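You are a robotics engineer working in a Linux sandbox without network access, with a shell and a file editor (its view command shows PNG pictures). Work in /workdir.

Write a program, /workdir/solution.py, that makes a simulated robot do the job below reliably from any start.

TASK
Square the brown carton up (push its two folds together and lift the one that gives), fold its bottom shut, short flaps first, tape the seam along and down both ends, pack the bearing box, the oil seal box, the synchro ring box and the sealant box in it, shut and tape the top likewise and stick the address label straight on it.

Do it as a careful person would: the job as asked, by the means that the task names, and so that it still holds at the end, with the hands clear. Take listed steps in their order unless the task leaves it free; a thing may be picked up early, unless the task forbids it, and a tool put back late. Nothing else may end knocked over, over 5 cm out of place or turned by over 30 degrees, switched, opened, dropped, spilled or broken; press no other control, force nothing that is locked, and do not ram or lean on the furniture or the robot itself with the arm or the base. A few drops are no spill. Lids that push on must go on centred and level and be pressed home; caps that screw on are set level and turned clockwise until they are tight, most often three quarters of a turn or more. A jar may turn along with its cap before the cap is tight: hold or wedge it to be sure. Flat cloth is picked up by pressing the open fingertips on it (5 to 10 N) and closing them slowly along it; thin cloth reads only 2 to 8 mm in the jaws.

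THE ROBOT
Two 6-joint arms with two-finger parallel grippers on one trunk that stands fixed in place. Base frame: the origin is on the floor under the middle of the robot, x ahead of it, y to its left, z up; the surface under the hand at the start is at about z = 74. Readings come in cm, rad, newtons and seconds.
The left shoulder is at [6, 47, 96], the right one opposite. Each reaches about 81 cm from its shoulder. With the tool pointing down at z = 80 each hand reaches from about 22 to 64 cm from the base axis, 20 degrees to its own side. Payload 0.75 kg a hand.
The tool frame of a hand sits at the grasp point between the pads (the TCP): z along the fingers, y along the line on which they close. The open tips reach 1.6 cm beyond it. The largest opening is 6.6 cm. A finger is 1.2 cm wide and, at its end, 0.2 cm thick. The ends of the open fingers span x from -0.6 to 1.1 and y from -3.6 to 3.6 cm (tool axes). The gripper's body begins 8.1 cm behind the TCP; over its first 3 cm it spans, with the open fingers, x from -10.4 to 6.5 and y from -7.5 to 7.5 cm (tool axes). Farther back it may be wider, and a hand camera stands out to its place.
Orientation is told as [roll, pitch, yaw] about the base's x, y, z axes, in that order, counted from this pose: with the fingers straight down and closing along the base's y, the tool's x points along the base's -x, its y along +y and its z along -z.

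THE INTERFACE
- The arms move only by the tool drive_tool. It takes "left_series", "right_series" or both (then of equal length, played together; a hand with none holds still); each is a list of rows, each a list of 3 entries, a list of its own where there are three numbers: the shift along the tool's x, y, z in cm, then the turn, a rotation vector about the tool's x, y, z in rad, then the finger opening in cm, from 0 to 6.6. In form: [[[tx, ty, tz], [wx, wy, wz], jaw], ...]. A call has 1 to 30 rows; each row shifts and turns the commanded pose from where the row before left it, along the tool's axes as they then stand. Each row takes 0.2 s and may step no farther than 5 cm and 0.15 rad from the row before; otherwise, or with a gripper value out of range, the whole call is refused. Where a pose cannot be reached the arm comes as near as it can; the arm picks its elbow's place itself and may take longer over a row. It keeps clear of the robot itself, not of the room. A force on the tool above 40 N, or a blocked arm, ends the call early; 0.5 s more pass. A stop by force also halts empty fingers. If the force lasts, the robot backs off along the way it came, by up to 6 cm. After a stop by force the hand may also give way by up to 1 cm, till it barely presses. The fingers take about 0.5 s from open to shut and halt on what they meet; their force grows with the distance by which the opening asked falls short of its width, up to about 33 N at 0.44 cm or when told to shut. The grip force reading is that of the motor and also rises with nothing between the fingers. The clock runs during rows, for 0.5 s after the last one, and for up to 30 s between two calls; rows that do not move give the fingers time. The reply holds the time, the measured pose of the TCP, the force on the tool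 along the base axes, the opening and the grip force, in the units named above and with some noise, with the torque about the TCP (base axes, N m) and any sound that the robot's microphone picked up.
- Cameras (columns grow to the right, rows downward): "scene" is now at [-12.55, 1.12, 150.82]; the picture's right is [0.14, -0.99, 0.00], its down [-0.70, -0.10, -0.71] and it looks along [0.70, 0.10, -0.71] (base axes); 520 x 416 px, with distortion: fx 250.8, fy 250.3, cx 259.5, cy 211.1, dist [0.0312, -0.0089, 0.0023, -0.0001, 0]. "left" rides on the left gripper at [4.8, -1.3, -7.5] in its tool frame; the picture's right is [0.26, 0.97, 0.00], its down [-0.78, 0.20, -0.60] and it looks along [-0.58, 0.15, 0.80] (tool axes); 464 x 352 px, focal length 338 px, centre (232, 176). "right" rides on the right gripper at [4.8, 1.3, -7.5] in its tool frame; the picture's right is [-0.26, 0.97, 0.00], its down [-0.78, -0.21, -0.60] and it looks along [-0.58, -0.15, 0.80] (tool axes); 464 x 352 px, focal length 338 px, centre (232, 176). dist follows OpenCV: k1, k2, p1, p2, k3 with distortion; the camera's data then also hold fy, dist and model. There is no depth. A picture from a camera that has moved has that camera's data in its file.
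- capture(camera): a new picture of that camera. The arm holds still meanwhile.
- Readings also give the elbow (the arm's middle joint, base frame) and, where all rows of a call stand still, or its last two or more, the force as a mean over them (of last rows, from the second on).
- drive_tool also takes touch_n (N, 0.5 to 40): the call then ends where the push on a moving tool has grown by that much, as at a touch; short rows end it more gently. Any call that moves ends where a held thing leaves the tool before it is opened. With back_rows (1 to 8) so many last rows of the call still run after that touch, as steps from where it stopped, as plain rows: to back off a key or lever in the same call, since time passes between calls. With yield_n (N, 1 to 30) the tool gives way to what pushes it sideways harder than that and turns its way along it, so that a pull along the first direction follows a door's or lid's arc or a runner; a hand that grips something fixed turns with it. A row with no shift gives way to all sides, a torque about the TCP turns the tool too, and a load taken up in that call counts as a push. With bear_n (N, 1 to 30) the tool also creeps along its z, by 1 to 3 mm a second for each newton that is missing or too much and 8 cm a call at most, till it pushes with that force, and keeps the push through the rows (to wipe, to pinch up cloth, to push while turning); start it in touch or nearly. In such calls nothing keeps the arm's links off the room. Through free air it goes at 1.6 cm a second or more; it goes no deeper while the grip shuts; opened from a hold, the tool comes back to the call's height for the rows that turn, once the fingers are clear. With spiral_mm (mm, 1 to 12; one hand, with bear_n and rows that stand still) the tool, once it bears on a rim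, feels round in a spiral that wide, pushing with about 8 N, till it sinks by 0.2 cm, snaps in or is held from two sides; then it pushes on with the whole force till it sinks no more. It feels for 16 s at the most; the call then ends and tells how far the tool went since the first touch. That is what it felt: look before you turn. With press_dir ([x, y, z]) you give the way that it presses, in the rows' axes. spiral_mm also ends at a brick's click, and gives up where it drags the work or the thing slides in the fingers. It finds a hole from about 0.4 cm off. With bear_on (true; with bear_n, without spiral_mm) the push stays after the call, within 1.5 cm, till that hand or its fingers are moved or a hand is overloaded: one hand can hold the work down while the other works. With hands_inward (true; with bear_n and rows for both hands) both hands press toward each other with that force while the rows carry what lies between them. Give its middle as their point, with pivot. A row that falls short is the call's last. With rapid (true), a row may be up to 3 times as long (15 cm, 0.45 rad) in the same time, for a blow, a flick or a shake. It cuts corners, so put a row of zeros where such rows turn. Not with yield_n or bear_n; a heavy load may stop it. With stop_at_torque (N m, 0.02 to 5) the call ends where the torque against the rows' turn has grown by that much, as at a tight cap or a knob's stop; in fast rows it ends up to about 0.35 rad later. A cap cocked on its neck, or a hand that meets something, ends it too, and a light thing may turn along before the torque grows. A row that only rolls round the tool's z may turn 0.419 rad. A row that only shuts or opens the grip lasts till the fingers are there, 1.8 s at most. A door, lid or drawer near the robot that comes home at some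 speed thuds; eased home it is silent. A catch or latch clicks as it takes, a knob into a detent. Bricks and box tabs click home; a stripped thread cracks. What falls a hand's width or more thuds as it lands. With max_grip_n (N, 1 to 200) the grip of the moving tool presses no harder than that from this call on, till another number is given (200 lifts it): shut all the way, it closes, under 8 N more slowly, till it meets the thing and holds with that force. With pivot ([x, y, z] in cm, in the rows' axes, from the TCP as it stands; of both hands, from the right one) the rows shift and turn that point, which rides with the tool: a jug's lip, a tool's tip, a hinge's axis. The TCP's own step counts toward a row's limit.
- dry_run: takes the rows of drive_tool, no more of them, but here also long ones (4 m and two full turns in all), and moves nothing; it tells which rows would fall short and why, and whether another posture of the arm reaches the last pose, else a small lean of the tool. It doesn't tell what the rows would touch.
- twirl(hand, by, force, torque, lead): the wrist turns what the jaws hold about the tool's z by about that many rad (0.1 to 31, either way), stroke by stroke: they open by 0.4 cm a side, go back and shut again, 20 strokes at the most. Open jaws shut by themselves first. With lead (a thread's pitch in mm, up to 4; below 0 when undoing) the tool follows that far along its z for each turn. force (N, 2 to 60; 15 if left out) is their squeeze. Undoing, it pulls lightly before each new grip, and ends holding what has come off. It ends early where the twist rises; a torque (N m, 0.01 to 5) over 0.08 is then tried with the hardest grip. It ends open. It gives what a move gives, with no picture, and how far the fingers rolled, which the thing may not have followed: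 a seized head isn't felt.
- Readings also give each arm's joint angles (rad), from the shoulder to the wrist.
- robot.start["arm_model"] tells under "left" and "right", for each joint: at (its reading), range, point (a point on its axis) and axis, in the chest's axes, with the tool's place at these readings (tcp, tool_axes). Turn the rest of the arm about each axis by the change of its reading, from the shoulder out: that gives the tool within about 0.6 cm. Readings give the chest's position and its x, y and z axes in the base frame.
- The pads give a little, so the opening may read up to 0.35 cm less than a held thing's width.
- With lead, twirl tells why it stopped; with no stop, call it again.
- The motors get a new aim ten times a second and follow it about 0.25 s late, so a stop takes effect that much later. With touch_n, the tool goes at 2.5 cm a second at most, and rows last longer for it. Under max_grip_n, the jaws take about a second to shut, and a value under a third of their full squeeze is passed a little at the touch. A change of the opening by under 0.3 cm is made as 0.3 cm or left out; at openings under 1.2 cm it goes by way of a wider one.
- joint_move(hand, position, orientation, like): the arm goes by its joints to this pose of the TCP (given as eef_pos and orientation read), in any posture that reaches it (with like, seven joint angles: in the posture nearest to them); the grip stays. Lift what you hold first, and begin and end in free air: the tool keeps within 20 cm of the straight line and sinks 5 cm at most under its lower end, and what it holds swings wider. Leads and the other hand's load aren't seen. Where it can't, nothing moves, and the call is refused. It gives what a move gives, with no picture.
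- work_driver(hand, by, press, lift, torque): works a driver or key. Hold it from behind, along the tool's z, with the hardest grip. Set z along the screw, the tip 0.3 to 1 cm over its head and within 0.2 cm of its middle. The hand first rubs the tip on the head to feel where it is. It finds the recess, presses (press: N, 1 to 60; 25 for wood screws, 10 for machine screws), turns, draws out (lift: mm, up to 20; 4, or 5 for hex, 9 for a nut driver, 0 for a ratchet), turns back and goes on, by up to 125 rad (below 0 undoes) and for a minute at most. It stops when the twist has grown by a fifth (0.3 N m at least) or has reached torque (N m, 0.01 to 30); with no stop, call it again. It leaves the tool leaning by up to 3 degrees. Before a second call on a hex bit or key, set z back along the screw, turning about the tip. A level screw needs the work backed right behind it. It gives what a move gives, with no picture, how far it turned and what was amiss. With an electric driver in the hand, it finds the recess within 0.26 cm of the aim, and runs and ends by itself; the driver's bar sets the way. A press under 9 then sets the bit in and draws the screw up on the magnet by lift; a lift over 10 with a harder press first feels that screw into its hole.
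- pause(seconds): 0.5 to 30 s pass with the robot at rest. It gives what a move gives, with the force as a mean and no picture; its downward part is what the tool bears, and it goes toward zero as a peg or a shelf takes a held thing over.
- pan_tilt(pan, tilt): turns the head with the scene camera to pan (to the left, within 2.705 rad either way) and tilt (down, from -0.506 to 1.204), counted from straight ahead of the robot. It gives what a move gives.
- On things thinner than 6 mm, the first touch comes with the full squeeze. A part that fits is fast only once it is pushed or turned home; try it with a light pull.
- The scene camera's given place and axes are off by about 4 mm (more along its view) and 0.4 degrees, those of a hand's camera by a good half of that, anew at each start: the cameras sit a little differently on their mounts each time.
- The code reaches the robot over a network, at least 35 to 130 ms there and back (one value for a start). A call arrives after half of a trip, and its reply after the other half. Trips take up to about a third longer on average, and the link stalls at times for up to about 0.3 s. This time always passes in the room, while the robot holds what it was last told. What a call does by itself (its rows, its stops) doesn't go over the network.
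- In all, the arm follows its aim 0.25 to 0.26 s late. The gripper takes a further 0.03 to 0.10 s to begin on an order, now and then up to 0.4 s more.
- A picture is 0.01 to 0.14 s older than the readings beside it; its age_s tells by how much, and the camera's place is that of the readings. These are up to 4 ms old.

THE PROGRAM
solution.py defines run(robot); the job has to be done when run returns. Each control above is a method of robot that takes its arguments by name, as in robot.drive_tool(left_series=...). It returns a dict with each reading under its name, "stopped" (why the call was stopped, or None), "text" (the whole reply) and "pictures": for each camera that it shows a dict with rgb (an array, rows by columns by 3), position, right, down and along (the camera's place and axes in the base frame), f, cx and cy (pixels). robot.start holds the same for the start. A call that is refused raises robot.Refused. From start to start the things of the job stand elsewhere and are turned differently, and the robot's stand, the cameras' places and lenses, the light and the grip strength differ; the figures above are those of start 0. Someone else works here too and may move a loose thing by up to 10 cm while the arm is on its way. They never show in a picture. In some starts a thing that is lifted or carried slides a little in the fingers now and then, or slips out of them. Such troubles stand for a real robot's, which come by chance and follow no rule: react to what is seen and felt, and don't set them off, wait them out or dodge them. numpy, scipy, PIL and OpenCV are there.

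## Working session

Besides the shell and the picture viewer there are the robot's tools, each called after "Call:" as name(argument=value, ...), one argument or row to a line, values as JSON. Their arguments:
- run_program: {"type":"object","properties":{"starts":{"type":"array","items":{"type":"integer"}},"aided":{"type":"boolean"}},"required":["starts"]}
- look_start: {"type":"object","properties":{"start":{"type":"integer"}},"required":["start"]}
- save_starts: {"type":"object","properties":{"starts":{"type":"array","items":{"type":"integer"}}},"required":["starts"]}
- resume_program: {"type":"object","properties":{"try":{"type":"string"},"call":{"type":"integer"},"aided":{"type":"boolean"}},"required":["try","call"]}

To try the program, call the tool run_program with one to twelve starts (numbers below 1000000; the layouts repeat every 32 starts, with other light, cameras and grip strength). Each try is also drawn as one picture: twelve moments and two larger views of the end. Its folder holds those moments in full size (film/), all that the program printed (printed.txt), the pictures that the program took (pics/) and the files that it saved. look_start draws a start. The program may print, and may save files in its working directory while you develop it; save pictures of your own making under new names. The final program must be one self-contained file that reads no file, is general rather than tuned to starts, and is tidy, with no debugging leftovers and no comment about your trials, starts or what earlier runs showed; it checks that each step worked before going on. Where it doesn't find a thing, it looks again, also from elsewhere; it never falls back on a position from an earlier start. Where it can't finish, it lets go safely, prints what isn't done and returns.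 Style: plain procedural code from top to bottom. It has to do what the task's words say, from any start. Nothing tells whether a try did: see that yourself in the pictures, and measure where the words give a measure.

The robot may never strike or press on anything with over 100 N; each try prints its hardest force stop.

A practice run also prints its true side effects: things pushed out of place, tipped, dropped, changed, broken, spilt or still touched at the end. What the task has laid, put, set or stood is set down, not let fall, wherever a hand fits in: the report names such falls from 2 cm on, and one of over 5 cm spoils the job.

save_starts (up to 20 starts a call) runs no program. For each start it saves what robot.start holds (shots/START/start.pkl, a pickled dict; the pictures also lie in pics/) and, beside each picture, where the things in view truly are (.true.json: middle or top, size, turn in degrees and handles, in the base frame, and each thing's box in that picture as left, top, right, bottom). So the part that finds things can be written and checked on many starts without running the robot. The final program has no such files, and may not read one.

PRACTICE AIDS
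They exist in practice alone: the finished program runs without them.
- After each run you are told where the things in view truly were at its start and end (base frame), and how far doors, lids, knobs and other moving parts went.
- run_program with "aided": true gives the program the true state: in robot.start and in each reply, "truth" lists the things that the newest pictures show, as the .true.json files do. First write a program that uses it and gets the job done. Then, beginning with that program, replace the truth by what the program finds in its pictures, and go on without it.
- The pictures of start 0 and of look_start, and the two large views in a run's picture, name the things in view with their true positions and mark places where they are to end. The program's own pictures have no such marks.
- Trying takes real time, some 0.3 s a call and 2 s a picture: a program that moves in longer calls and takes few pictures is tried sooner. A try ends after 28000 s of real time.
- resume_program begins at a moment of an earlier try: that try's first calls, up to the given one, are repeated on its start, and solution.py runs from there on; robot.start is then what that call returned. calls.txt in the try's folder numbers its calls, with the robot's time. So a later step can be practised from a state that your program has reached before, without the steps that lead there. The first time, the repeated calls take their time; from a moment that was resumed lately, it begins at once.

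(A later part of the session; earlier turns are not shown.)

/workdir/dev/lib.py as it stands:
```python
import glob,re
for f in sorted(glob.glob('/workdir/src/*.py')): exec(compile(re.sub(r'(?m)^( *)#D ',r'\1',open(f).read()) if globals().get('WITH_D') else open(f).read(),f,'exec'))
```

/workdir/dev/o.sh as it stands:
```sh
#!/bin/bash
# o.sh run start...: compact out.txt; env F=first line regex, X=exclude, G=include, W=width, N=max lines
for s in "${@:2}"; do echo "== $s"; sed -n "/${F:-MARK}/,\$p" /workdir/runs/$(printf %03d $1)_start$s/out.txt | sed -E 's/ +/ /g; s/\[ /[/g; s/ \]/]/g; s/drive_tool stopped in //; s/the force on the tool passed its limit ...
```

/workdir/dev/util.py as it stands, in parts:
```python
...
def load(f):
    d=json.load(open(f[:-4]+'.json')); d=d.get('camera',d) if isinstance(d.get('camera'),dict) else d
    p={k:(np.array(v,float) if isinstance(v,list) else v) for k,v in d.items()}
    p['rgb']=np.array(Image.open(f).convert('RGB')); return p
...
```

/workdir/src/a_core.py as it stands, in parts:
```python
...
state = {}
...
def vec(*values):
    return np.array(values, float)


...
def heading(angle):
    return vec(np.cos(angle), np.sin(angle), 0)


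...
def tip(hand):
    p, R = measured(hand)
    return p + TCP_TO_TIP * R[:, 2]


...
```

```bash
cd /workdir && F="5 shut" W=210 dev/o.sh 97 109 | head -90
```

```text
== 109
MARK 5 shutting and taping its bottom call 73 t 95 cpu 9
#74 SAW [42.8 -9.9] yaw 0 0.40 walls 76 right -4 far -3 left 3 near 0 | c [42.8 -9.8 86.6] yaw 179 th 78 bB-3
#77 SAW [42.7 -9.9] yaw -0 0.41 | c [42.8 -9.8 86.6] yaw 179 th 78 bB-3 bT-2
#80 pinch r tip [42.8 -17.8 94.4] miss [-0 -0 -0.2] [-0 0 -0] trim [0 0.1 0.2] F [1 1 4] gap 0.24 q [0.6 0.4 1.4 0.1 1.3 0.6]
#86 SAW [41.4 -9.3] yaw -2 0.42 walls 78 right 0 far -4 left 0 near 3 | c [41.7 -9.1 86.6] yaw 178 th 78 
#90 SAW [41.4 -9.3] yaw -1 0.43 | c [41.7 -9.1 86.6] yaw 178 th 78 
#97 out c [41.7 -8.7 86.8] yaw 178 up -0/-89 th 78 fB2 l [35.1 -3.3 100.5] r [55.1 -5.3 98.6]
#106 deep c [42.4 -11.5 86.6] yaw -179 th 86 bB-7 fB-23 fT-12 lB46 l [34.5 -3.4 99.8] r [47.3 -8.3 88.4]
#111 SAW [42.4 -10] yaw -0 0.41 walls 81 right -3 far 48 left -2 near 3 | c [42.3 -9.9 86.6] yaw 180 th 85 bB-4
#114 SAW [42.2 -10] yaw -0 0.42 | c [42.2 -9.9 86.6] yaw 180 th 85 bB-4 fB-10 lB42
#117 pinch r tip [42.3 -17.8 94.4] miss [-0.1 0.1 -0.2] [0 -0 -0] trim [-0 0.2 0.2] F [1 1 4] gap 0.24 q [0.7 0.4 1.4 0 1.3 0.7]
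#123 SAW [41.8 -9.3] yaw 2 0.41 walls 82 right -2 far 75 left -3 near 3 | c [42 -9.1 86.6] yaw -178 th 82 
#126 SAW [41.8 -9.4] yaw 2 0.42 | c [42 -9.1 86.6] yaw -178 th 82 bT2 fB-10 lB42
#129 pinch r tip [42 -17.2 94.6] miss [-0.1 -0.1 0] [0 -0 -0] trim [0.1 0.1 0.3] F [1 0 3] gap 0.24 q [0.7 0.4 1.4 0 1.4 0.6]
#135 SAW [42 -9.4] yaw 2 0.45 walls 81 right 0 far 76 left -3 near 3 | c [42.3 -9.2 86.6] yaw -178 th 81 
#139 SAW [42 -9.2] yaw 3 0.38 | c [42.3 -9.2 86.6] yaw -178 th 81 fB-10 lB42
#146 out c [42.3 -9.7 86.6] yaw -178 th 81 fB-14 fT-3 lB42 l [48.7 -3.3 100.2] r [28.2 -5.5 99.8]
#155 deep c [43.7 -12.1 86.5] yaw -176 up 0/-89 th 87 bB-6 fB-29 fT-20 lB42 rB122 l [48.8 -3.2 99] r [36.2 -10.1 89]
#156 OUT OF REACH ['right row 8 (row 8: joint 5 at its end (1 is at the shoulder); shor']
#160 SAW [43.4 -10.1] yaw 8 0.40 walls 82 right -8 far 75 left 0 near 62 | c [43.5 -10.8 86.6] yaw -175 th 86 bB-3 rB65
#163 SAW [43.4 -10.1] yaw 8 0.42 | c [43.5 -10.8 86.6] yaw -175 th 86 bB-3 fB-13 lB42 rB65
#166 pinch r tip [44.5 -18.1 94.4] miss [-0.1 -0 -0.2] [-0 0 0] trim [0 0.2 0.3] F [0 -0 1] gap 0.24 q [0.6 0.4 1.3 0.1 1.3 0.4]
#172 SAW [40.9 -8.4] yaw 7 0.41 walls 84 right -3 far 74 left 0 near 60 | c [40.9 -8.9 86.6] yaw -177 th 87 rB65
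#175 SAW [40.8 -8.4] yaw 8 0.42 | c [40.9 -8.9 86.6] yaw -176 th 87 fB-13 lB42 rB65
#178 pinch r tip [41.8 -16.2 94.5] miss [-0.1 -0 -0.1] [0 -0 -0] trim [0.1 0.1 0.2] F [0 -0 3] gap 0.24 q [0.7 0.4 1.4 0 1.4 0.6]
#184 SAW [40.9 -8.5] yaw 2 0.46 walls 87 right -2 far 75 left -3 near 60 | c [40.9 -8.3 86.6] yaw -177 th 86 bB-2 rB65
#188 SAW [40.9 -8.6] yaw 2 0.46 | c [40.9 -8.3 86.6] yaw -177 th 86 bB-2 bT2 fB-13 lB42 rB65
#201 hold c [39.9 -10.3 86.5] yaw 178 up -0/-89 th 87 bB5 fB-30 lB42 rB99 l [47.3 -2.5 99.1] r [43.8 -10.2 89.7]
#202 left 50 at 6.5 c [40.3 -10.9 86.4] yaw 175 up 0/-89 th 87 bB6 bT9 fT-21 lB42 rB99 l [48.4 -8.3 99.1] r [44.1 -10.5 89.7]
#204 STOP row 9 (left hand):  40 N 
#205 down at 6.5 c [40.7 -12.7 86.6] yaw 175 th 88 fT-12 lB42 rB74 l [49.1 -10 99.5] r [41.8 -9.8 103.8]
#209 SAW [40.2 -12.8] yaw -4 0.48 walls 88 right 2 far 74 left -9 near 57 | c [40.3 -12.7 86.6] yaw 176 th 87 bT5 lB42 rB65
Once more, as the short flaps do not stay under the long one
#212 SAW [40.2 -12.8] yaw -4 0.48 walls 87 right 2 far 75 left 0 near 60 | c [40.3 -12.7 86.6] yaw 176 th 87 lB42 rB65
#214 SAW [40.2 -12.8] yaw -5 0.48 | c [40.3 -12.7 86.6] yaw 176 th 87 bT5 fB-9 lB42 rB65
#217 pinch r tip [39.6 -20.4 94.4] miss [-0.1 0 -0.2] [-0 0 0] trim [0.1 -0.1 0.1] F [1 1 4] gap 0.24 q [0.7 0.3 1.5 -0 1.4 0.8]
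#223 SAW [42 -10.5] yaw 1 0.44 walls 87 right 0 far 75 left 2 near 60 | c [42 -10.1 86.6] yaw -178 th 86 bB-2 rB65
#227 SAW [42.1 -10.6] yaw 1 0.41 | c [42 -10.2 86.6] yaw -178 th 86 bB-2 bT4 fB-9 lB42 rB65
#240 hold c [40.9 -12.1 86.5] yaw 177 up -0/-89 th 87 bB3 bT5 fB-30 lB42 rB100 l [48.4 -4.7 99] r [44.6 -12.3 89.7]
#241 left 50 at 6.5 c [41.2 -12.9 86.4] yaw 174 up 0/-89 th 87 bB6 bT13 fT-21 lB42 rB100 l [49.3 -10.4 99.1] r [44.9 -12.6 89.6]
#243 STOP row 9 (left hand):  40 N 
#244 down at 6.5 c [42 -14.5 86.5] yaw 174 th 88 fT-11 lB42 rB78 l [50.1 -12 99.5] r [43.4 -12.2 103.2]
#248 SAW [41.6 -14.7] yaw -5 0.51 walls 88 right 3 far 76 left -10 near 60 | c [41.7 -14.5 86.6] yaw 175 th 87 bT6 lB42 rB66
Once more, as the short flaps do not stay under the long one
#251 SAW [41.6 -14.7] yaw -5 0.51 walls 87 right 3 far 78 left -10 near 57 | c [41.7 -14.5 86.6] yaw 175 th 87 lB42 rB66
#253 SAW [41.6 -14.6] yaw -5 0.49 | c [41.7 -14.5 86.6] yaw 175 th 87 bT6 fB-9 lB42 rB66
#256 pinch r tip [41 -22.2 94.6] miss [0 -0 -0] [0 -0 0] trim [0.2 -0 0.2] F [2 2 6] gap 0.24 q [0.6 0.3 1.5 -0 1.4 0.7]
#262 SAW [42.4 -10.7] yaw 3 0.45 walls 87 right -2 far 75 left -9 near 57 | c [42.5 -10.5 86.6] yaw -177 th 86 bB-2 rB65
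#266 SAW [42.4 -10.7] yaw 3 0.46 | c [42.5 -10.5 86.6] yaw -177 th 86 bB-2 bT3 fB-9 fT-7 lB42 rB65
#279 hold c [41.5 -12.7 86.4] yaw 178 up -0/-89 th 87 bB6 bT6 fB-26 lB42 rB100 l [48.7 -4 99.4] r [45.2 -12.3 89.7]
#280 left 50 at 6.5 c [41.8 -13.2 86.4] yaw 176 up -0/-89 th 87 bB6 bT13 fT-21 lB42 rB100 l [50 -10.5 99] r [45.4 -12.9 89.6]
#282 STOP row 10 (left hand):  40 N 
#283 down at 6.5 c [42.3 -15.1 86.4] yaw 176 up -0/-89 th 87 fT-12 lB42 rB67 l [50.5 -12.5 99.4] r [43.5 -12.4 103.5]
#287 SAW [42.2 -15.2] yaw -4 0.49 walls 87 right 2 far 78 left -10 near 63 | c [42.3 -15.1 86.6] yaw 176 th 87 bT7 lB42 rB67
Once more, as the short flaps do not stay under the long one
#290 SAW [42.2 -15.3] yaw -4 0.48 walls 87 right 2 far 78 left -10 near 63 | c [42.3 -15.1 86.6] yaw 176 th 87 lB42 rB67
#292 SAW [42.2 -15.3] yaw -5 0.49 | c [42.3 -15.1 86.6] yaw 176 th 87 bT7 fB-9 lB42 rB67
#295 pinch r tip [41.5 -22.9 94.3] miss [-0.1 -0 -0.3] [-0 0 0] trim [0.1 0 0.2] F [1 1 4] gap 0.24 q [0.6 0.3 1.5 -0 1.4 0.7]
#301 SAW [42 -10.6] yaw 4 0.43 walls 87 right -2 far 75 left -9 near 62 | c [42.1 -10.3 86.6] yaw -175 th 86 bB-3 rB65
#305 SAW [42.1 -10.5] yaw 4 0.43 | c [42.1 -10.3 86.6] yaw -175 th 86 bB-3 bT4 fB-9 fT-8 lB42 rB65
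#318 hold c [41.2 -12.5 86.4] yaw 179 up -0/-89 th 87 bB5 bT8 fB-26 lB42 rB100 l [48.3 -3.9 99.4] r [45 -12.3 89.7]
#319 left 50 at 6.5 c [41.6 -13.1 86.3] yaw 177 up -0/-89 th 87 bB6 bT15 lB42 lT3 rB100 l [49.8 -10.4 99.1] r [45.2 -12.9 89.6]
#321 STOP row 10 (left hand):  40 N 
#322 down at 6.5 c [42.2 -14.8 86.4] yaw 177 up -0/-89 th 87 fT-12 lB42 rB67 l [50.5 -12.1 99.4] r [42.9 -11.9 103.5]
#326 SAW [41.9 -14.9] yaw -4 0.48 walls 87 right 2 far 78 left -10 near 60 | c [42.1 -14.9 86.6] yaw 176 th 87 bT7 lB42 rB67
Stopped, as the short flaps do not stay under the long one 
```

```bash
cd /workdir && cat /tmp/t31.py; python3 /tmp/t31.py 097_start117 112 126; python3 /tmp/t31.py 097_start109 94 108
```

```text
exec(open('/workdir/dev/vis.py').read())
D=pickle.load(open('/workdir/runs/%s/log.pkl'%sys.argv[1],'rb')); h='right'
for c in D['calls']:
    if int(sys.argv[2])<=c[0]<=int(sys.argv[3]) and 'left_eef_pos' in c[4]:
        o=c[4]; state['reply']=o; DBG['truth']={t['name'].replace('brown carton ',''):t for t in o.get('truth',[])}
        print(c[0],tip(h).round(1),'miss',(measured(h)[0]-c[5]['goal'][h][0]).round(1),'lag',(measured(h)[0]-c[2][h][0]).round(1),'F',np.round(o[h+'_contact_force']).astype(int),'q6 %.2f'%joints(h)[5],true_line()[2:],(o['stopped'] or '')[:18])
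112 [ 53.2  -4.8 100.3] miss [-0.  -0.1 -1.2] lag [-0.  -0.1 -1.2] F [-2 -4  0] q6 2.35 [ 40.9 -11.1  86.6] yaw -172 up 0/-90 th 86  
113 [ 53.2  -4.8 100.3] miss [-0.  -0.1 -1.2] lag [-0.  -0.1 -1.2] F [-4 -2  0] q6 2.35 [ 40.9 -11.   86.7] yaw -172 up 0/-90 th 86  
114 [53.2 -4.7 99.4] miss [-0.  -0.  -1.3] lag [-0.  -0.  -1.3] F [6 6 4] q6 2.37 [ 40.9 -11.   86.7] yaw -172 up -0/-90 th 86  
115 [53.3 -4.6 98.6] miss [ 0.   0.1 -1. ] lag [ 0.   0.1 -2. ] F [10 11  3] q6 2.38 [ 40.9 -11.   86.7] yaw -172 up -0/-90 th 86  
116 [53.2 -4.7 97.8] miss [ 0.1 -0.  -0.2] lag [ 0.1  0.  -2. ] F [12 14  3] q6 2.40 [ 40.9 -11.   86.7] yaw -172 up -0/-90 th 86  
117 [50.4 -5.  98.7] miss [-0.4  0.1  1.1] lag [-0.3  0.1 -0.9] F [-10 -11  -4] q6 2.30 [ 40.9 -11.1  86.7] yaw -172 up -0/-90 th 86  
118 [49.2 -5.5 95.5] miss [ 0.3 -0.1 -1.1] lag [ 0.1 -0.1 -2.2] F [13 14  2] q6 2.35 [ 40.9 -11.   86.7] yaw -172 up -0/-90 th 86  
119 [47.6 -5.6 95.1] miss [ 0.   0.  -0.1] lag [ 0.  -0.  -2.1] F [10 13  1] q6 2.39 [ 40.9 -11.   86.7] yaw -172 up -0/-90 th 86  
120 [46.7 -6.9 93.9] miss [ 0.  -0.1  0.1] lag [ 0.  -0.2 -2. ] F [10 11 -1] q6 2.44 [ 40.9 -11.   86.7] yaw -172 up -0/-90 th 86  
121 [46.  -8.1 92.5] miss [-0.4  0.1  0.1] lag [-0.4 -0.  -1.9] F [ 9 11  0] q6 2.44 [ 40.9 -11.   86.7] yaw -172 up -0/-90 th 86  
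122 [46.9 -9.6 90.9] miss [ 0.1 -0.1  0.2] lag [-0.1 -0.1 -1.7] F [ 8  9 -1] q6 2.43 [ 40.9 -11.   86.7] yaw -172 up -0/-90 th 86  
123 [47.2 -9.4 90.7] miss [0.1 0.  1.5] lag [-0.1 -0.1 -0.2] F [0 1 5] q6 2.45 [ 40.9 -11.   86.7] yaw -172 up -0/-90 th 86  
124 [ 47.6 -10.   89. ] miss [ 0.4 -0.5  0.2] lag [ 0.3 -0.6 -0.3] F [-1  0  7] q6 2.47 [ 40.9 -10.9  86.6] yaw -171 up -0/-90 th 85 fT2 
125 [ 45.   -5.6 102.4] miss [-0.3  0.3 -0.9] lag [-0.1 -0.2 -0.9] F [ -8 -12  -4] q6 2.35 [ 40.9 -10.8  86.7] yaw -171 up -0/-90 th 85 fT2 
126 [ 45.   -5.6 102.5] miss [-0.3  0.3 -0.9] lag [-0.1 -0.2 -0.9] F [ -8 -11  -4] q6 2.35 [ 40.9 -10.8  86.6] yaw -171 up 0/-90 th 85 fT2 
94 [ 55.   -5.3 100.4] miss [-0.1  0.1 -1.1] lag [-0.1  0.1 -1.1] F [1 1 2] q6 2.44 [41.7 -8.9 86.8] yaw 178 up 0/-89 th 78 fB2 
95 [ 55.   -5.3 100.4] miss [-0.1  0.1 -1.1] lag [-0.1  0.1 -1.1] F [1 2 2] q6 2.44 [41.7 -8.8 86.8] yaw 178 up -0/-89 th 78 fB2 
96 [55.  -5.4 99. ] miss [-0.2  0.1 -1.7] lag [-0.2  0.1 -1.7] F [ 8 11  4] q6 2.47 [41.7 -8.8 86.8] yaw 178 up -0/-89 th 78 fB2 
97 [55.1 -5.3 98.6] miss [ 0.   0.1 -1. ] lag [-0.1  0.2 -2.4] F [13 15  5] q6 2.49 [41.7 -8.7 86.8] yaw 178 up -0/-89 th 78 fB2 
98 [55.1 -5.4 98.5] miss [0.2 0.  0.6] lag [ 0.1  0.2 -1.6] F [12 15  7] q6 2.53 [41.7 -8.7 86.6] yaw 178 up 0/-90 th 78  
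99 [53.3 -6.4 98.7] miss [ 0.8 -1.   1.1] lag [ 0.8 -0.9 -0.6] F [ -9 -13   1] q6 2.43 [41.2 -8.6 86.7] yaw 178 up -0/-90 th 74 lB7 
100 [52.3 -6.4 98.3] miss [ 1.5 -1.2  1.8] lag [ 2.1 -1.8  1. ] F [12  7 16] q6 2.49 [41.1 -8.9 86.6] yaw 178 up -0/-90 th 74 fB-2 lB16 
101 [50.2 -5.8 97. ] miss [ 0.8 -0.6  1.8] lag [ 2.7 -2.2  2.4] F [ 6 -2 22] q6 2.54 [41.1 -9.5 86.6] yaw -179 up -0/-90 th 71 fB-11 lB37 
102 [49.2 -6.7 93.6] miss [ 0.9 -0.5 -0.3] lag [ 3.4 -2.5  1.7] F [14  4 17] q6 2.57 [ 42.7 -10.3  86.6] yaw -178 up -0/-90 th 82 fB-16 fT-3 lB70 
103 [48.4 -7.7 92.4] miss [ 0.6 -0.1  0.1] lag [ 3.8 -2.5  1.9] F [18  5 18] q6 2.60 [ 42.4 -10.7  86.6] yaw 180 up -0/-90 th 86 fB-14 fT-4 lB82 
104 [45.  -7.6 88.1] miss [-2.8  1.4 -2.5] lag [ 1.  -1.  -0.7] F [5 4 4] q6 2.65 [ 42.4 -11.5  86.6] yaw -179 up -0/-89 th 86 fB-22 fT-12 lB46 
105 [46.2 -7.8 88.1] miss [-2.   1.2 -1. ] lag [-0.5 -0.1 -1.2] F [-1  0  0] q6 2.61 [ 42.4 -11.5  86.6] yaw -179 up -0/-89 th 86 bB-3 fB-23 fT-12 lB46 
106 [47.3 -8.3 88.4] miss [-1.   0.7 -0.3] lag [-1.1  0.3 -1.3] F [-6 -4  0] q6 2.64 [ 42.4 -11.5  86.6] yaw -179 up -0/-90 th 86 bB-7 fB-23 fT-12 lB46 
107 [ 47.9  -5.4 102.4] miss [ 0.9 -0.2 -1. ] lag [-0.  -0.1 -1. ] F [ -9 -14  -6] q6 2.49 [ 42.5 -11.5  86.6] yaw -179 up -0/-89 th 86 bB-4 fB-23 fT-12 lB42 
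108 [ 47.9  -5.4 102.4] miss [ 0.9 -0.2 -1. ] lag [ 0.  -0.1 -1. ] F [-10 -13  -6] q6 2.49 [42.3 -9.9 86.6] yaw 180 up 0/-90 th 85 bB-4 fB-10 lB42 
```

```bash
cd /workdir && cat dev/vis.py; cat /tmp/t26.py; cat src/z_dbg.py
```

```text
WITH_D=globals().get("WITH_D");exec(open("/workdir/dev/lib.py").read())
import json,time,sys
sys.path.insert(0,'/workdir/dev'); from layouts import things, flatpose
class Still:
    def __init__(s,pics): s.pics=pics
    def capture(s,camera): return {'pictures':s.pics}
    def pan_tilt(s,**k): return state['reply']
def shot(s):
    d=pickle.load(open('/workdir/shots/%d/start.pkl'%s,'rb')); r=Still(d['pictures']); r.start=d; begin(r); return things(s)
LOGS={}
def frames(run):
    """(number, camera, truth) for every capture of a run; sets the state up for look()"""
    d=glob.glob('/workdir/runs/%s'%(run if run.endswith('/') else run+'*'))[0]; D=pickle.load(open(d+'/log.pkl','rb')); reply=None
    files=sorted((f for f in glob.glob(d+'/pics/*.png') if '/000_' not in f),key=lambda f:int(f.split('/')[-1].split('_')[0])); caps=[c for c in D['calls'] if c[1]=='capture']
    k=0
    for n,name,aim,args,out,*_ in D["calls"]:
        if 'left_eef_pos' in out: reply=out
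        if name=='capture':
            f=files[k]; k+=1; assert args['camera'] in f,(f,n)
            if reply is None: continue
            pic=json.load(open(f[:-3]+'json')); pic={a:np.array(b) if isinstance(b,list) else b for a,b in pic.items()}; pic['rgb']=cv2.imread(f)[...,::-1].copy()
            r=Still({args['camera']:pic}); r.start=reply; begin(r)
            if n in D['log']: state.update({a:b for a,b in D['log'][n].items() if a not in('reply',)})
            yield n,args['camera'],{t['name'].replace('brown carton ',''):t for t in out.get('truth',[])}
def draw(pic,pts,centre,h=60,size=400,text=''):
    u,v=project(pic,centre).astype(int); im=np.pad(pic['rgb'],((300,300),(300,300),(0,0)))[v+300-h:v+300+h,u+300-h:u+300+h]
    im=cv2.resize(im,(size,size),interpolation=cv2.INTER_CUBIC); k=size/2/h
    for p in (project(pic,pts).reshape(-1,2)-(u-h,v-h)+.5)*k: cv2.circle(im,(int(p[0]),int(p[1])),1,(0,255,255),-1)
    cv2.putText(im,text,(3,14),0,.45,(255,0,255),1); return im
def sheet(ims,cols=4,out='/workdir/pics/a.png'):
    ims=list(ims)+[ims[0]*0]*(-len(ims)%cols)
    cv2.imwrite(out,np.vstack([np.hstack(ims[i:i+cols]) for i in range(0,len(ims),cols)])[...,::-1])
exec(open('/workdir/dev/vis.py').read())
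ims=[]
for run,lo,hi,name in (('095_start72',504,520,'synchro ring box'),('095_start90',403,420,'oil seal box')):
  k=0
  for n,cam,T in frames(run):
    if lo<=n<=hi and name in T:
        pic=look(cam); c=vec(*T[name]['centre'])
        if cam=='scene':
            f=loose_box(pic,name); print(n,f and f[0],c)
            if f is not None and k<1: k+=1; ims.append(draw(pic,f[0]+cuboid(-f[2][2]/2*UP,f[2]).reshape(-1,3)@turn(UP,f[1]).T,c,25,300,str(n)))
        elif k<2:
            k+=1; ims.append(cv2.resize(pic['rgb'],(300,300)))
sheet(ims,4)


# ================= development aids
import pickle, copy, glob, os, sys, time, warnings
warnings.simplefilter('ignore')
np.set_printoptions(precision=2, suppress=True, linewidth=190, legacy='1.25')
Rot = Rotation
DBG = {'n': 0, 'log': {}, 'calls': [], 'marks': {}, 'truth': {}}
DBGV = False
T0, WALL = time.time(), 3600
QUIET = True
FROM = ()
FIRST, LAST = 0, 99
class Proxy:
    def __init__(s, r): s.r = r; s.start = r.start; s.Refused = r.Refused
    def __getattr__(s, name):
        f = getattr(s.r, name)
        def g(**k):
            if time.time() - T0 > WALL: raise SystemExit('WALL TIME')
            try: out = f(**k)
            except s.Refused as e:
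                DBG['n'] += 1; print('REFUSED', name, str(e)[:200]); raise
            DBG['n'] += 1
            if out.get('stopped'): print('#%d STOP' % DBG['n'], name, out['stopped'][:110])
            if 'out of reach' in out['text'] and DBG['n'] > DBG.get('oor', -99) + 25: DBG['oor'] = DBG['n']; print('#%d OUT OF REACH' % DBG['n'], [l[:5] + l[58:120] for l in out['text'].split('\n') if 'out of reach' in l])
            snd = [l[:100] for l in out['text'].split('\n') if l.startswith('heard') and 'thud' in l]
            if snd: print('#%d' % DBG['n'], snd)
            DBG['calls'].append((DBG['n'], name, copy.deepcopy(state.get('aim')), {a: b for a, b in k.items() if 'series' not in a}, {a: b for a, b in out.items() if a != 'pictures'}, copy.deepcopy({a: state[a] for a in ('aim', 'goal', 'trim', 'jaw') if a in state})))
            if 'truth' in out: DBG['truth'] = {t['name'].replace('brown carton ', ''): t for t in out['truth']}
            if name == 'capture': mark()
            return out
        return g
def mark(tag=''):
    DBG['log'][DBG['n']] = copy.deepcopy({k: ({a: b for a, b in v.items() if a != 'pictures'} if k == 'reply' else v) for k, v in state.items() if k != 'robot'})
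    if tag: DBG['marks'][tag] = DBG['n']; print('MARK', tag, 'call', DBG['n'], 't %.0f' % state['reply'].get('clock', 0), 'cpu %.0f' % time.process_time())
def force(h):
    r = state['reply']; return np.array(r.get(h + '_mean force', r[h + '_contact_force']), float)
def rep(tag, *hands):
    mark()
    for h in hands or HANDS:
        p, R = measured(h); a, Ra = state['goal'][h]
        print('#%d %s %s tip' % (DBG['n'], tag, h[0]), tip(h).round(1), 'miss', (p - a).round(1), np.degrees(rotvec(R @ Ra.T)).round(0), 'trim', state['trim'][h][:3].round(1), 'F', force(h).round(0), 'gap', gap(h), 'q', joints(h).round(1))
def true_carton(T):
    th = None
    for k in ('left wall', 'right wall'):
        if k in T: th = np.radians(T[k]['now'])
    if 'back wall' in T: th = np.radians(180 - T['back wall']['now'])
    if th is None: th = np.pi / 2
    X, Y, Z = np.eye(3); e = vec(np.cos(th), 0, np.sin(th)); ne = vec(-np.sin(th), 0, np.cos(th))
    mid = {'front': (11 * X - .175 * Z, -X, 5.05), 'right': (22 * X + 7.5 * e - .175 * ne, -e, 4.68), 'back': (11 * X + 15 * e + .175 * Z, X, 5.05), 'left': (7.5 * e + .175 * ne, e, 4.68)}
    m, w = [], []
    for n, (c, ax, d) in mid.items():
        for end, sg in (('bottom', -1), ('top', 1)):
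            t = T.get('%s %s flap' % (n, end))
            if t: m += [c + sg * d * Y, c + sg * d * Y - sg * 6 * ax]; w += [vec(*t['pivot']), vec(*t['pivot']) + 6 * vec(*t['axis'])]
        t = T.get(n + ' wall')
        if t: m += [c, c - 6 * Y]; w += [vec(*t['centre']), vec(*t['centre']) + 6 * vec(*t['axis'])]
    assert len(m) > 2
    m, w = np.array(m), np.array(w)
    R = Rot.align_vectors(w - w.mean(0), m - m.mean(0))[0].as_matrix()
    o = w.mean(0) - R @ m.mean(0)
    return o, R, th
def true_line():
    T = DBG['truth']
    try: o, R, th = true_carton(T)
    except Exception as e: return 'no truth'
    c = o + R @ vec(11 + 7.5 * np.cos(th), 0, 7.5 * np.sin(th))
    return 'c %s yaw %.0f up %.0f/%.0f th %.0f ' % (c.round(1), np.degrees(bearing(R[:, 0])), np.degrees(np.arcsin(R[2, 0])), np.degrees(np.arcsin(R[2, 1])), np.degrees(th)) + ' '.join('%s%s%.0f' % (k[0], k.split()[1][0].upper(), t['now']) for k, t in sorted(T.items()) if 'flap' in k and abs(t['now']) > 1.5)
def brief(tag='', *hands):
    mark(); print('#%d' % DBG['n'], tag, true_line(), *['%s %s' % (h[0], tip(h).round(1)) for h in hands])
def saw(c, ranges):
    print('#%d SAW' % DBG['n'], c['place'][:2].round(1), 'yaw %.0f share %.2f' % (np.degrees(c['yaw']), c['share']), *['%s %.0f' % (k, c[k]) for k in ranges], '|', true_line())
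def tape_st(tag):
    top, f = carton_pose(); top = top + 5.4 * UP
    T = DBG['truth']; B = np.stack([f, np.cross(UP, f), UP]); p, R = measured('right'); o, Gm = held_gun(state['hold'])
    true = ''
    if 'red tape gun' in T:
        t = T['red tape gun']; d = vec(*t['centre']) - vec(*t['handles'][0])
        G = Rot.align_vectors([d, Gm[:, 1]], [vec(9.35, 1.7, 0), vec(0, 1, 0)], weights=[1, 10])[0].as_matrix()
        true = (B @ (vec(*t['centre']) + G @ vec(14.15, -5.05, 0) - top)).round(1)
    mark(); print('#%d' % DBG['n'], tag, 'nom', (B @ (o - top)).round(1), 'true', true, 'tz %.1f' % state['trim']['right'][2], gap('right'), true_line().split(' th ')[0][2:], DBG.pop('tape', ''))
def true_of(name):
    t = DBG['truth'].get(name); return t and (t['centre'], t['yaw'], t.get('tilt'))
real_run = main = run
def run(robot):
    robot = Proxy(robot)
    out = sys.stdout; sys.stdout = open('out.txt', 'w', buffering=1)
    try:
        if FROM:
            if isinstance(FROM, dict):
                st = int(os.getcwd().split('start')[-1]); globals()['FROM'] = (FROM[st][0], st, FROM[st][1])
                if len(FROM) and 'STEP' in globals(): globals()['FIRST'] = STEP[st]
            begin(robot)
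            d = glob.glob('/workdir/runs/%03d_start%d' % FROM[:2])[0]
            old = pickle.load(open(d + '/log.pkl', 'rb'))
            state.update(old['log'][max(k for k in old['log'] if k <= FROM[2])]); DBG['n'] = FROM[2]
            if FROM[2] not in old['log']:
                c = [c for c in old['calls'] if c[0] == FROM[2]][0]
                state.update(c[5] if len(c) > 5 else dict(aim=c[2]))
            DBG['log'] = {k: v for k, v in old['log'].items() if k <= FROM[2]}
            if 'left_eef_pos' in robot.start: state['reply'] = robot.start
            globals()['begin'] = lambda robot: None
            main(robot)
        else: real_run(robot)
    except (Failed, SystemExit) as e: print('FAILED', e)
    except Exception:
        import traceback; print('CRASH', traceback.format_exc()[-900:])
    finally:
        if QUIET: robot.r.pan_tilt(pan=2.6, tilt=-0.4)
        mark(); pickle.dump(DBG, open('log.pkl', 'wb')); sys.stdout.close(); sys.stdout = out
        print(open('out.txt').read().split('\n')[-2][:200])
LENIENT = False
_check_tape = check_tape
def check_tape():
    try: _check_tape()
    except Again as e:
        key = ('tapefail', state['carton']['lower']); DBG[key] = DBG.get(key, 0) + 1
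        if not LENIENT or 'open' in str(e) or ('seam' in str(e) and DBG[key] < 2): raise
        print('IGNORED', e)
```

```bash
cd /workdir && cat > /tmp/t33.py <<'E'
exec(open('/workdir/dev/vis.py').read())
import re
for run in sys.argv[1:]:
  for d in sorted(glob.glob('/workdir/runs/%s_start*'%run)):
    try: D=pickle.load(open(d+'/log.pkl','rb'))
    except Exception: continue
    calls={c[0]:c for c in D['calls']}
    for m in re.finditer(r'#(\d+) out c',open(d+'/out.txt').read()):
        n=int(m.group(1)); row=[]
        car=D['log'][n]['carton']; f=heading(car['yaw'])
        for k in range(n,n+11):
            o=calls[k][4]
            if 'left_eef_pos' not in o: break
            state['reply']=o; T={t['name'].replace('brown carton ',''):t for t in o.get('truth',[])}
            if k==n:
                end=np.sign((tip('right')-car['place'])@f)
                if (end>0)!=(os.environ.get('NEAR') is None): break
                name=max((q for q in T if 'flap' in q),key=lambda q:end*vec(*T[q]['pivot'])@f+T[q]['pivot'][2])
            if name not in T: row.append('?'); continue
            r=tip('right')-vec(*T[name]['pivot'])
            if k>n: row.append('%4.1f,%4.1f:%3.0f'%(-end*r@f,r[2],T[name]['now']))
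        if row: print(d[-12:].replace('start',''),' '.join(row[:9]),'->',row[-1][-3:])
E
python3 /tmp/t33.py 095 097
```

```text
/095_67 -2.1, 7.7:  0 -0.3, 6.5: 10  2.0, 5.7: 28  3.6, 4.2: 46  4.7, 2.0: 71  4.9, 1.0: 82  5.0,-0.5: 98  4.8,-1.1:104  4.8,-1.2:105 ->  55
/095_67 -0.4, 7.0: -2  1.0, 7.0:  9  3.6, 5.6: 33  5.2, 2.9: 59  5.9, 1.7: 74  6.8, 0.9: 84  6.9,-0.6: 97  6.0,-1.2:104  5.6,-2.4:116 ->  58
/095_68 -2.2, 7.6: -0 -0.4, 6.7: 12  1.8, 5.9: 30  2.9, 4.9: 42  4.9, 1.2: 78  6.0, 0.4: 88  6.1,-0.5: 95  5.7,-0.6: 96  5.5,-1.4:104 ->  54
/095_68 -1.9, 6.4: -1  0.1, 6.2: 14  2.2, 5.3: 31  3.6, 3.7: 48  4.6, 2.5: 64  5.5, 1.1: 80  5.6,-0.6: 96  5.0,-1.2:104  4.6,-1.6:108 ->  55
/095_70 -1.8, 6.7: -0 -0.0, 6.6: 13  2.5, 5.2: 36  3.4, 3.7: 50  4.4, 2.4: 68  5.3, 1.1: 84  5.5,-0.7:102  5.4,-1.3:108  5.2,-1.7:112 ->  59
/095_70 -1.8, 6.6: -2 -0.2, 6.5: 10  2.2, 5.6: 30  3.6, 3.7: 48  4.9, 2.2: 70  5.5, 1.1: 83  5.5,-0.5:100  4.9,-1.2:109  4.7,-1.4:111 ->  58
/095_71 -2.2, 7.3: -0 -0.5, 6.3:  8  1.6, 5.7: 24  3.6, 4.1: 44  4.7, 2.0: 67  5.1, 0.9: 80  5.3,-0.6: 95  5.0,-1.0: 99  4.8,-1.1:101 ->  53
/095_72 -2.0, 7.9:  0 -0.1, 6.8: 12  1.8, 6.2: 27  3.3, 3.8: 50  4.7, 1.5: 77  5.3, 0.9: 84  5.6,-0.6: 99  5.4,-1.0:103  5.1,-1.5:108 ->  56
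/095_74 -2.3, 7.5:  0 -0.6, 6.0: 13  1.4, 5.2: 30  2.8, 4.2: 44  4.1, 2.6: 64  5.1, 1.0: 84  5.5,-0.2: 95  5.3,-1.0:103  5.0,-1.3:107 ->  56
/095_74 -1.5, 6.8: -1  0.3, 6.6: 12  2.4, 5.9: 29  4.4, 3.2: 56  5.0, 2.4: 68  5.6, 1.2: 82  5.7,-0.5: 98  4.9,-1.2:106  4.5,-2.4:120 ->  61
/095_75 -2.1, 7.9: -0 -0.1, 6.8: 13  2.2, 5.9: 32  3.5, 4.1: 50  4.9, 1.7: 77  5.6, 0.9: 85  6.0,-0.7:100  6.0,-1.0:102  5.9,-1.3:104 ->  56
/095_75 -1.8, 6.8: -2  0.1, 6.5: 13  2.2, 5.6: 31  3.6, 3.3: 53  4.3, 2.3: 67  5.0, 1.0: 83  5.4,-0.5: 98  5.0,-1.1:105  4.4,-2.5:122 ->  62
/095_78 -2.4, 7.9: -0 -0.6, 6.5: 10  1.4, 5.8: 26  3.3, 4.0: 46  4.4, 1.9: 73  4.7, 1.0: 84  4.6,-0.4: 99  4.5,-0.9:104  4.4,-0.9:105 ->  56
/095_78 -0.9, 7.3: -2  0.8, 7.1: 11  3.3, 5.3: 37  4.6, 2.8: 62  5.0, 2.1: 71  5.3, 1.1: 83  5.6,-0.6:100  5.1,-1.2:107  4.5,-2.4:122 ->  62
/095_79 -1.9, 7.7: -0 -0.0, 6.6: 12  2.3, 5.7: 30  3.7, 3.6: 51  4.8, 2.4: 68  5.8, 0.9: 85  5.8,-0.7:101  5.6,-1.0:104  5.3,-2.0:114 ->  58
/095_79 -1.7, 6.6: -2  0.0, 6.3: 12  2.2, 5.5: 29  3.7, 3.6: 48  4.8, 2.4: 67  5.5, 1.1: 82  5.7,-0.6:100  5.2,-1.4:109  5.0,-1.6:111 ->  58
/095_88 -2.0, 7.8: -0 -0.4, 6.5: 11  1.7, 5.8: 27  3.6, 3.7: 48  4.3, 2.4: 66  4.9, 1.0: 84  4.9,-0.4: 99  4.8,-1.0:106  4.6,-1.2:108 ->  57
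/095_88 -2.0, 6.5: -1 -0.1, 6.3: 13  2.3, 5.3: 31  3.7, 3.8: 47  4.6, 2.4: 66  5.5, 1.1: 82  5.6,-0.6:100  5.2,-1.1:105  5.1,-1.2:107 ->  57
/095_90 -2.1, 6.7: -1 -0.4, 6.5: 12  2.2, 5.3: 35  3.1, 3.4: 50  4.1, 2.4: 66  4.9, 0.9: 83  5.1,-0.1: 93  4.8,-0.3: 95  4.3,-0.7: 99 ->  52
097_103 -2.4, 6.5: -0 -0.2, 7.1:  8  1.2, 6.6: 20  2.6, 5.7: 34  6.0, 0.4: 86  6.8,-0.4: 93  7.1,-0.6: 94  6.7,-0.7: 95  6.2,-1.1: 98 ->  54
097_103 -2.0, 6.7: -0  0.6, 6.3: 15  1.8, 5.8: 25  3.8, 3.2: 52  4.6, 2.1: 66  5.5, 1.0: 79  5.6,-0.6: 95  5.1,-1.1:101  4.5,-1.5:107 ->  55
097_104 -2.3, 7.2:  0 -0.5, 6.9: 14  1.1, 6.3: 27  2.7, 5.0: 43  5.6, 0.4: 90  6.5, 0.4: 89  6.9,-0.2: 94  6.0,-0.9:101  5.8,-1.3:105 ->  55
097_109 -2.2, 7.2:  0 -0.9, 7.4:  7  0.1, 7.0: 16  2.2, 5.7: 37  4.8, 2.3: 70  5.3, 1.1: 82  8.7,-3.2: 46  7.5,-3.2: 46  6.3,-2.9: 46 ->  42
097_112 -2.5, 6.5: -0 -0.3, 6.7: 11  1.0, 6.3: 21  2.6, 4.8: 38  3.5, 2.7: 57  4.9, 0.1: 93  5.0, 0.0: 94  5.1,-2.5:122  5.1,-2.5:122 ->  64
097_113 -1.7, 7.1:  0  0.7, 7.4: 11  2.2, 6.8: 24  3.9, 2.4: 67  4.6, 2.1: 73  5.6, 1.0: 86  5.9,-0.8:102  5.7,-1.0:106  5.4,-1.6:111 ->  58
097_113 -2.0, 7.0: -2  0.3, 6.4: 15  2.3, 5.3: 33  3.5, 3.2: 53  4.6, 2.3: 70  5.6, 1.1: 85  5.9,-0.5:100  5.1,-1.1:108  4.8,-1.8:116 ->  59
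097_115 -2.1, 6.8:  1 -0.7, 7.5:  6  0.9, 7.1: 19  2.8, 4.1: 46  3.1, 2.6: 60  4.4, 0.5: 89  5.2,-1.2:106  5.0,-1.0:104  4.8,-1.0:105 ->  58
097_115 -2.0, 6.9: -1  0.3, 6.3: 16  2.0, 5.4: 31  3.7, 3.3: 54  4.5, 2.4: 68  5.5, 1.1: 83  5.9,-0.6:100  5.2,-1.3:107  4.9,-1.8:112 ->  57
097_117 -1.9, 6.5:  0  0.9, 7.4:  1  2.2, 4.2:  1  3.8, 3.8:  1  4.8, 2.6:  1  5.7, 1.2:  1  5.1,-0.4:  1  4.7,-0.6:  1  4.4,-2.3:  1 ->   1
097_118 -2.7, 6.6:  0 -0.4, 7.3:  8  1.0, 6.9: 19  2.6, 3.6: 47  3.2, 2.5: 61  4.0, 0.9: 84  5.1,-1.5:110  5.1,-1.6:112  4.7,-1.6:113 ->  61
097_118 -1.9, 6.9: -1  0.3, 6.3: 15  2.2, 5.4: 31  3.4, 3.2: 51  4.5, 2.3: 68  5.5, 1.0: 84  5.8,-0.6:100  5.2,-1.3:108  5.0,-2.0:116 ->  60
097_121 -2.3, 6.8: -1 -1.1, 6.8: 12 -0.1, 6.4: 21  1.4, 5.4: 36  4.8, 1.7: 75  6.4,-0.7: 98  5.4,-0.9: 99  4.9,-1.0:101  4.7,-1.2:103 ->  56
097_121 -2.0, 7.0: -1  0.4, 6.4: 14  1.9, 5.8: 26  3.6, 3.3: 51  4.6, 2.2: 68  5.5, 1.0: 83  5.5,-0.2: 95  4.9,-1.6:111  4.6,-2.3:119 ->  61
097_125 -2.2, 6.8:  0  0.2, 7.4:  7  1.4, 7.2: 17  3.7, 3.2: 56  4.7, 1.5: 78  5.3, 0.8: 86  5.4,-0.9:103  5.2,-1.6:110  4.9,-1.5:111 ->  58
097_125 -1.9, 6.9: -1  0.3, 6.3: 14  1.8, 5.7: 27  3.4, 3.4: 48  4.9, 2.1: 71  5.9, 1.1: 84  5.9,-0.8:101  5.1,-1.1:106  4.7,-1.8:115 ->  62
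097_126 -2.4, 7.0: -0 -0.0, 7.2: 11  1.3, 6.8: 22  3.4, 4.4: 47  5.1, 0.6: 87  5.6, 0.5: 88  5.9,-0.2: 94  5.5,-0.4: 96  5.3,-0.6: 99 ->  53
```

```bash
cd /workdir && diff /tmp/src_095/d_flaps.py src/d_flaps.py | head -150
```

```text
145,146c145,147
< def slide_carton(place, fold):
<     """Take the open carton by its right flap and slide it to a place, leaving that flap at a fold angle."""
---
> def slide_carton(place, yaw, straighten=False):
>     """Take the open carton by its right flap and slide it to a place. Long flaps that lean out can be straightened
>     meanwhile."""
151,152c152,154
<     middle, f = carton_pose()
<     p, R = holding(middle, f, state['carton']['right'])
---
>     (middle, f), start = carton_pose(), state['carton']['right']
>     fold = max(0.0, -0.5 * start) if straighten else start
>     p, R = holding(middle, f, start)
154c156
<     p, R = holding(level(place) + middle[2] * UP, heading(WORK_YAW), fold)
---
>     p, R = holding(level(place) + middle[2] * UP, heading(yaw - state['slide error']), fold)
155a158,160
>     expect_carton(place=place, yaw=yaw, right=0.0 if straighten else start)
>     if straighten and state['carton']['left'] < -12:
>         straighten_left_flap()
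158c163,164
<     expect_carton(place=place, yaw=WORK_YAW, right=fold)
---
>     see_flaps()
>     state['slide error'] = np.clip(state['slide error'] + 0.6 * (state['carton']['yaw'] - yaw), -0.1, 0.1)
173a180,193
> def straighten_left_flap():
>     """Push the left flap, which leans out, so far in that it springs back to upright."""
>     start, (middle, f) = state['carton']['left'], carton_pose()
>     face = lambda degrees: on_long_flap('left', middle, f, degrees, 0, -2, 0, 5.0)
>     p, R, _ = face(start)
>     outside = (p + 3.5 * np.cross(UP, f), R, 0.0)
>     travel('left', outside)
>     steer('left', [outside] + [face(share * start) for share in (1, 0.4, -0.2, -0.7, -0.7)], 6)
>     #D brief('straighten', *HANDS)
>     state['trim']['left'][:2] = 0
>     move(8, left=outside)
>     expect_carton(left=-3)
> 
> 
197c217
<         tilt = np.interp(up, (6, 8), (0.45, 0.62)) if name == 'far' else np.interp(up, (-2, 3, 9, 12), (0.28, 0.42, 0.42, 0.2))
---
>         tilt = np.interp(inward, (-2.6, 0), (0.65, 0.45)) if name == 'far' else np.interp(up, (-2, 3, 9, 12), (0.28, 0.42, 0.42, 0.2))
219c239,240
<     """Hold both short flaps down with the open right hand while the left folds its long flap over them."""
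---
>     """Hold both short flaps down with the open right hand while the left folds its long flap over them. Where the
>     far finger has landed too near the hinge to push its flap down, it tries nearer to the edge."""
230,235c251,259
<     far = np.clip(LENGTH / 2 + 1.5 - FLAP * np.sin(np.radians(state['carton']['far'])), 5.8, 7.0)
<     lean = pin_left_wall(along, holding(12, far))
<     steer('right', [holding(8, far), holding(5.5, far)])
<     steer('right', [holding(3.3, far), holding(1.5, 5.4), holding(-0.3, 5.2)], 5)
<     bear_down('right', holding(-0.5, 5.2))
<     #D brief('hold', *HANDS)
---
>     lean = pin_left_wall(along, holding(12, 6.2))
>     for far in (6.2, 5.2):
>         state['trim']['right'][:] = 0
>         steer('right', [holding(8, far), holding(5.5, far)])
>         steer('right', [holding(3.3, far), holding(1.5, far - 0.7), holding(-0.3, far - 0.9)], 5)
>         held = bear_down('right', holding(-0.5, far - 0.9))
>         #D brief('hold', *HANDS)
>         if held:
>             break
289a314
>     """Look at the carton with both hands out of view. Short flaps that lie flat show that a long one holds them."""
292a318,319
>     if min(state['carton']['far'], state['carton']['near']) > 72 and state['carton']['left'] < 25:
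>         see_carton(HANDS, left=(27, 57))
295,296c322,323
< def bring_to_work_place():
<     """While its right flap stands, slide the carton to the work place by it, and bend it upright."""
---
> def bring_to_work_place(yaw=WORK_YAW):
>     """While its right flap stands, slide the carton to the work place by it, and bend the long flaps upright."""
300,303c327,329
<         astray = np.linalg.norm(off) > 2.5 or off[0] > 1.5 or abs(carton['yaw'] - WORK_YAW) > 0.13
<         if carton['right'] < -8 or astray and carton['right'] < 25:
<             slide_carton(free_place(), 3.0 * (carton['right'] < -8))
<             see_flaps()
---
>         astray = np.linalg.norm(off) > 2.5 or off @ heading(0.6) > 1.2 or not -0.1 < carton['yaw'] - yaw < 0.13
>         if carton['right'] < -8 or (astray or carton['left'] < -12) and carton['right'] < 25:
>             slide_carton(free_place(), yaw, straighten=True)
310d335
<         bring_to_work_place()
312a338
>                 bring_to_work_place()
314a341
>         bring_to_work_place()
318c345
<     bring_to_work_place()
---
>     bring_to_work_place(2 * WORK_YAW)
320c347
<     see_carton(right=(30, 90))
---
>     see_carton(right=(46, 90))
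```

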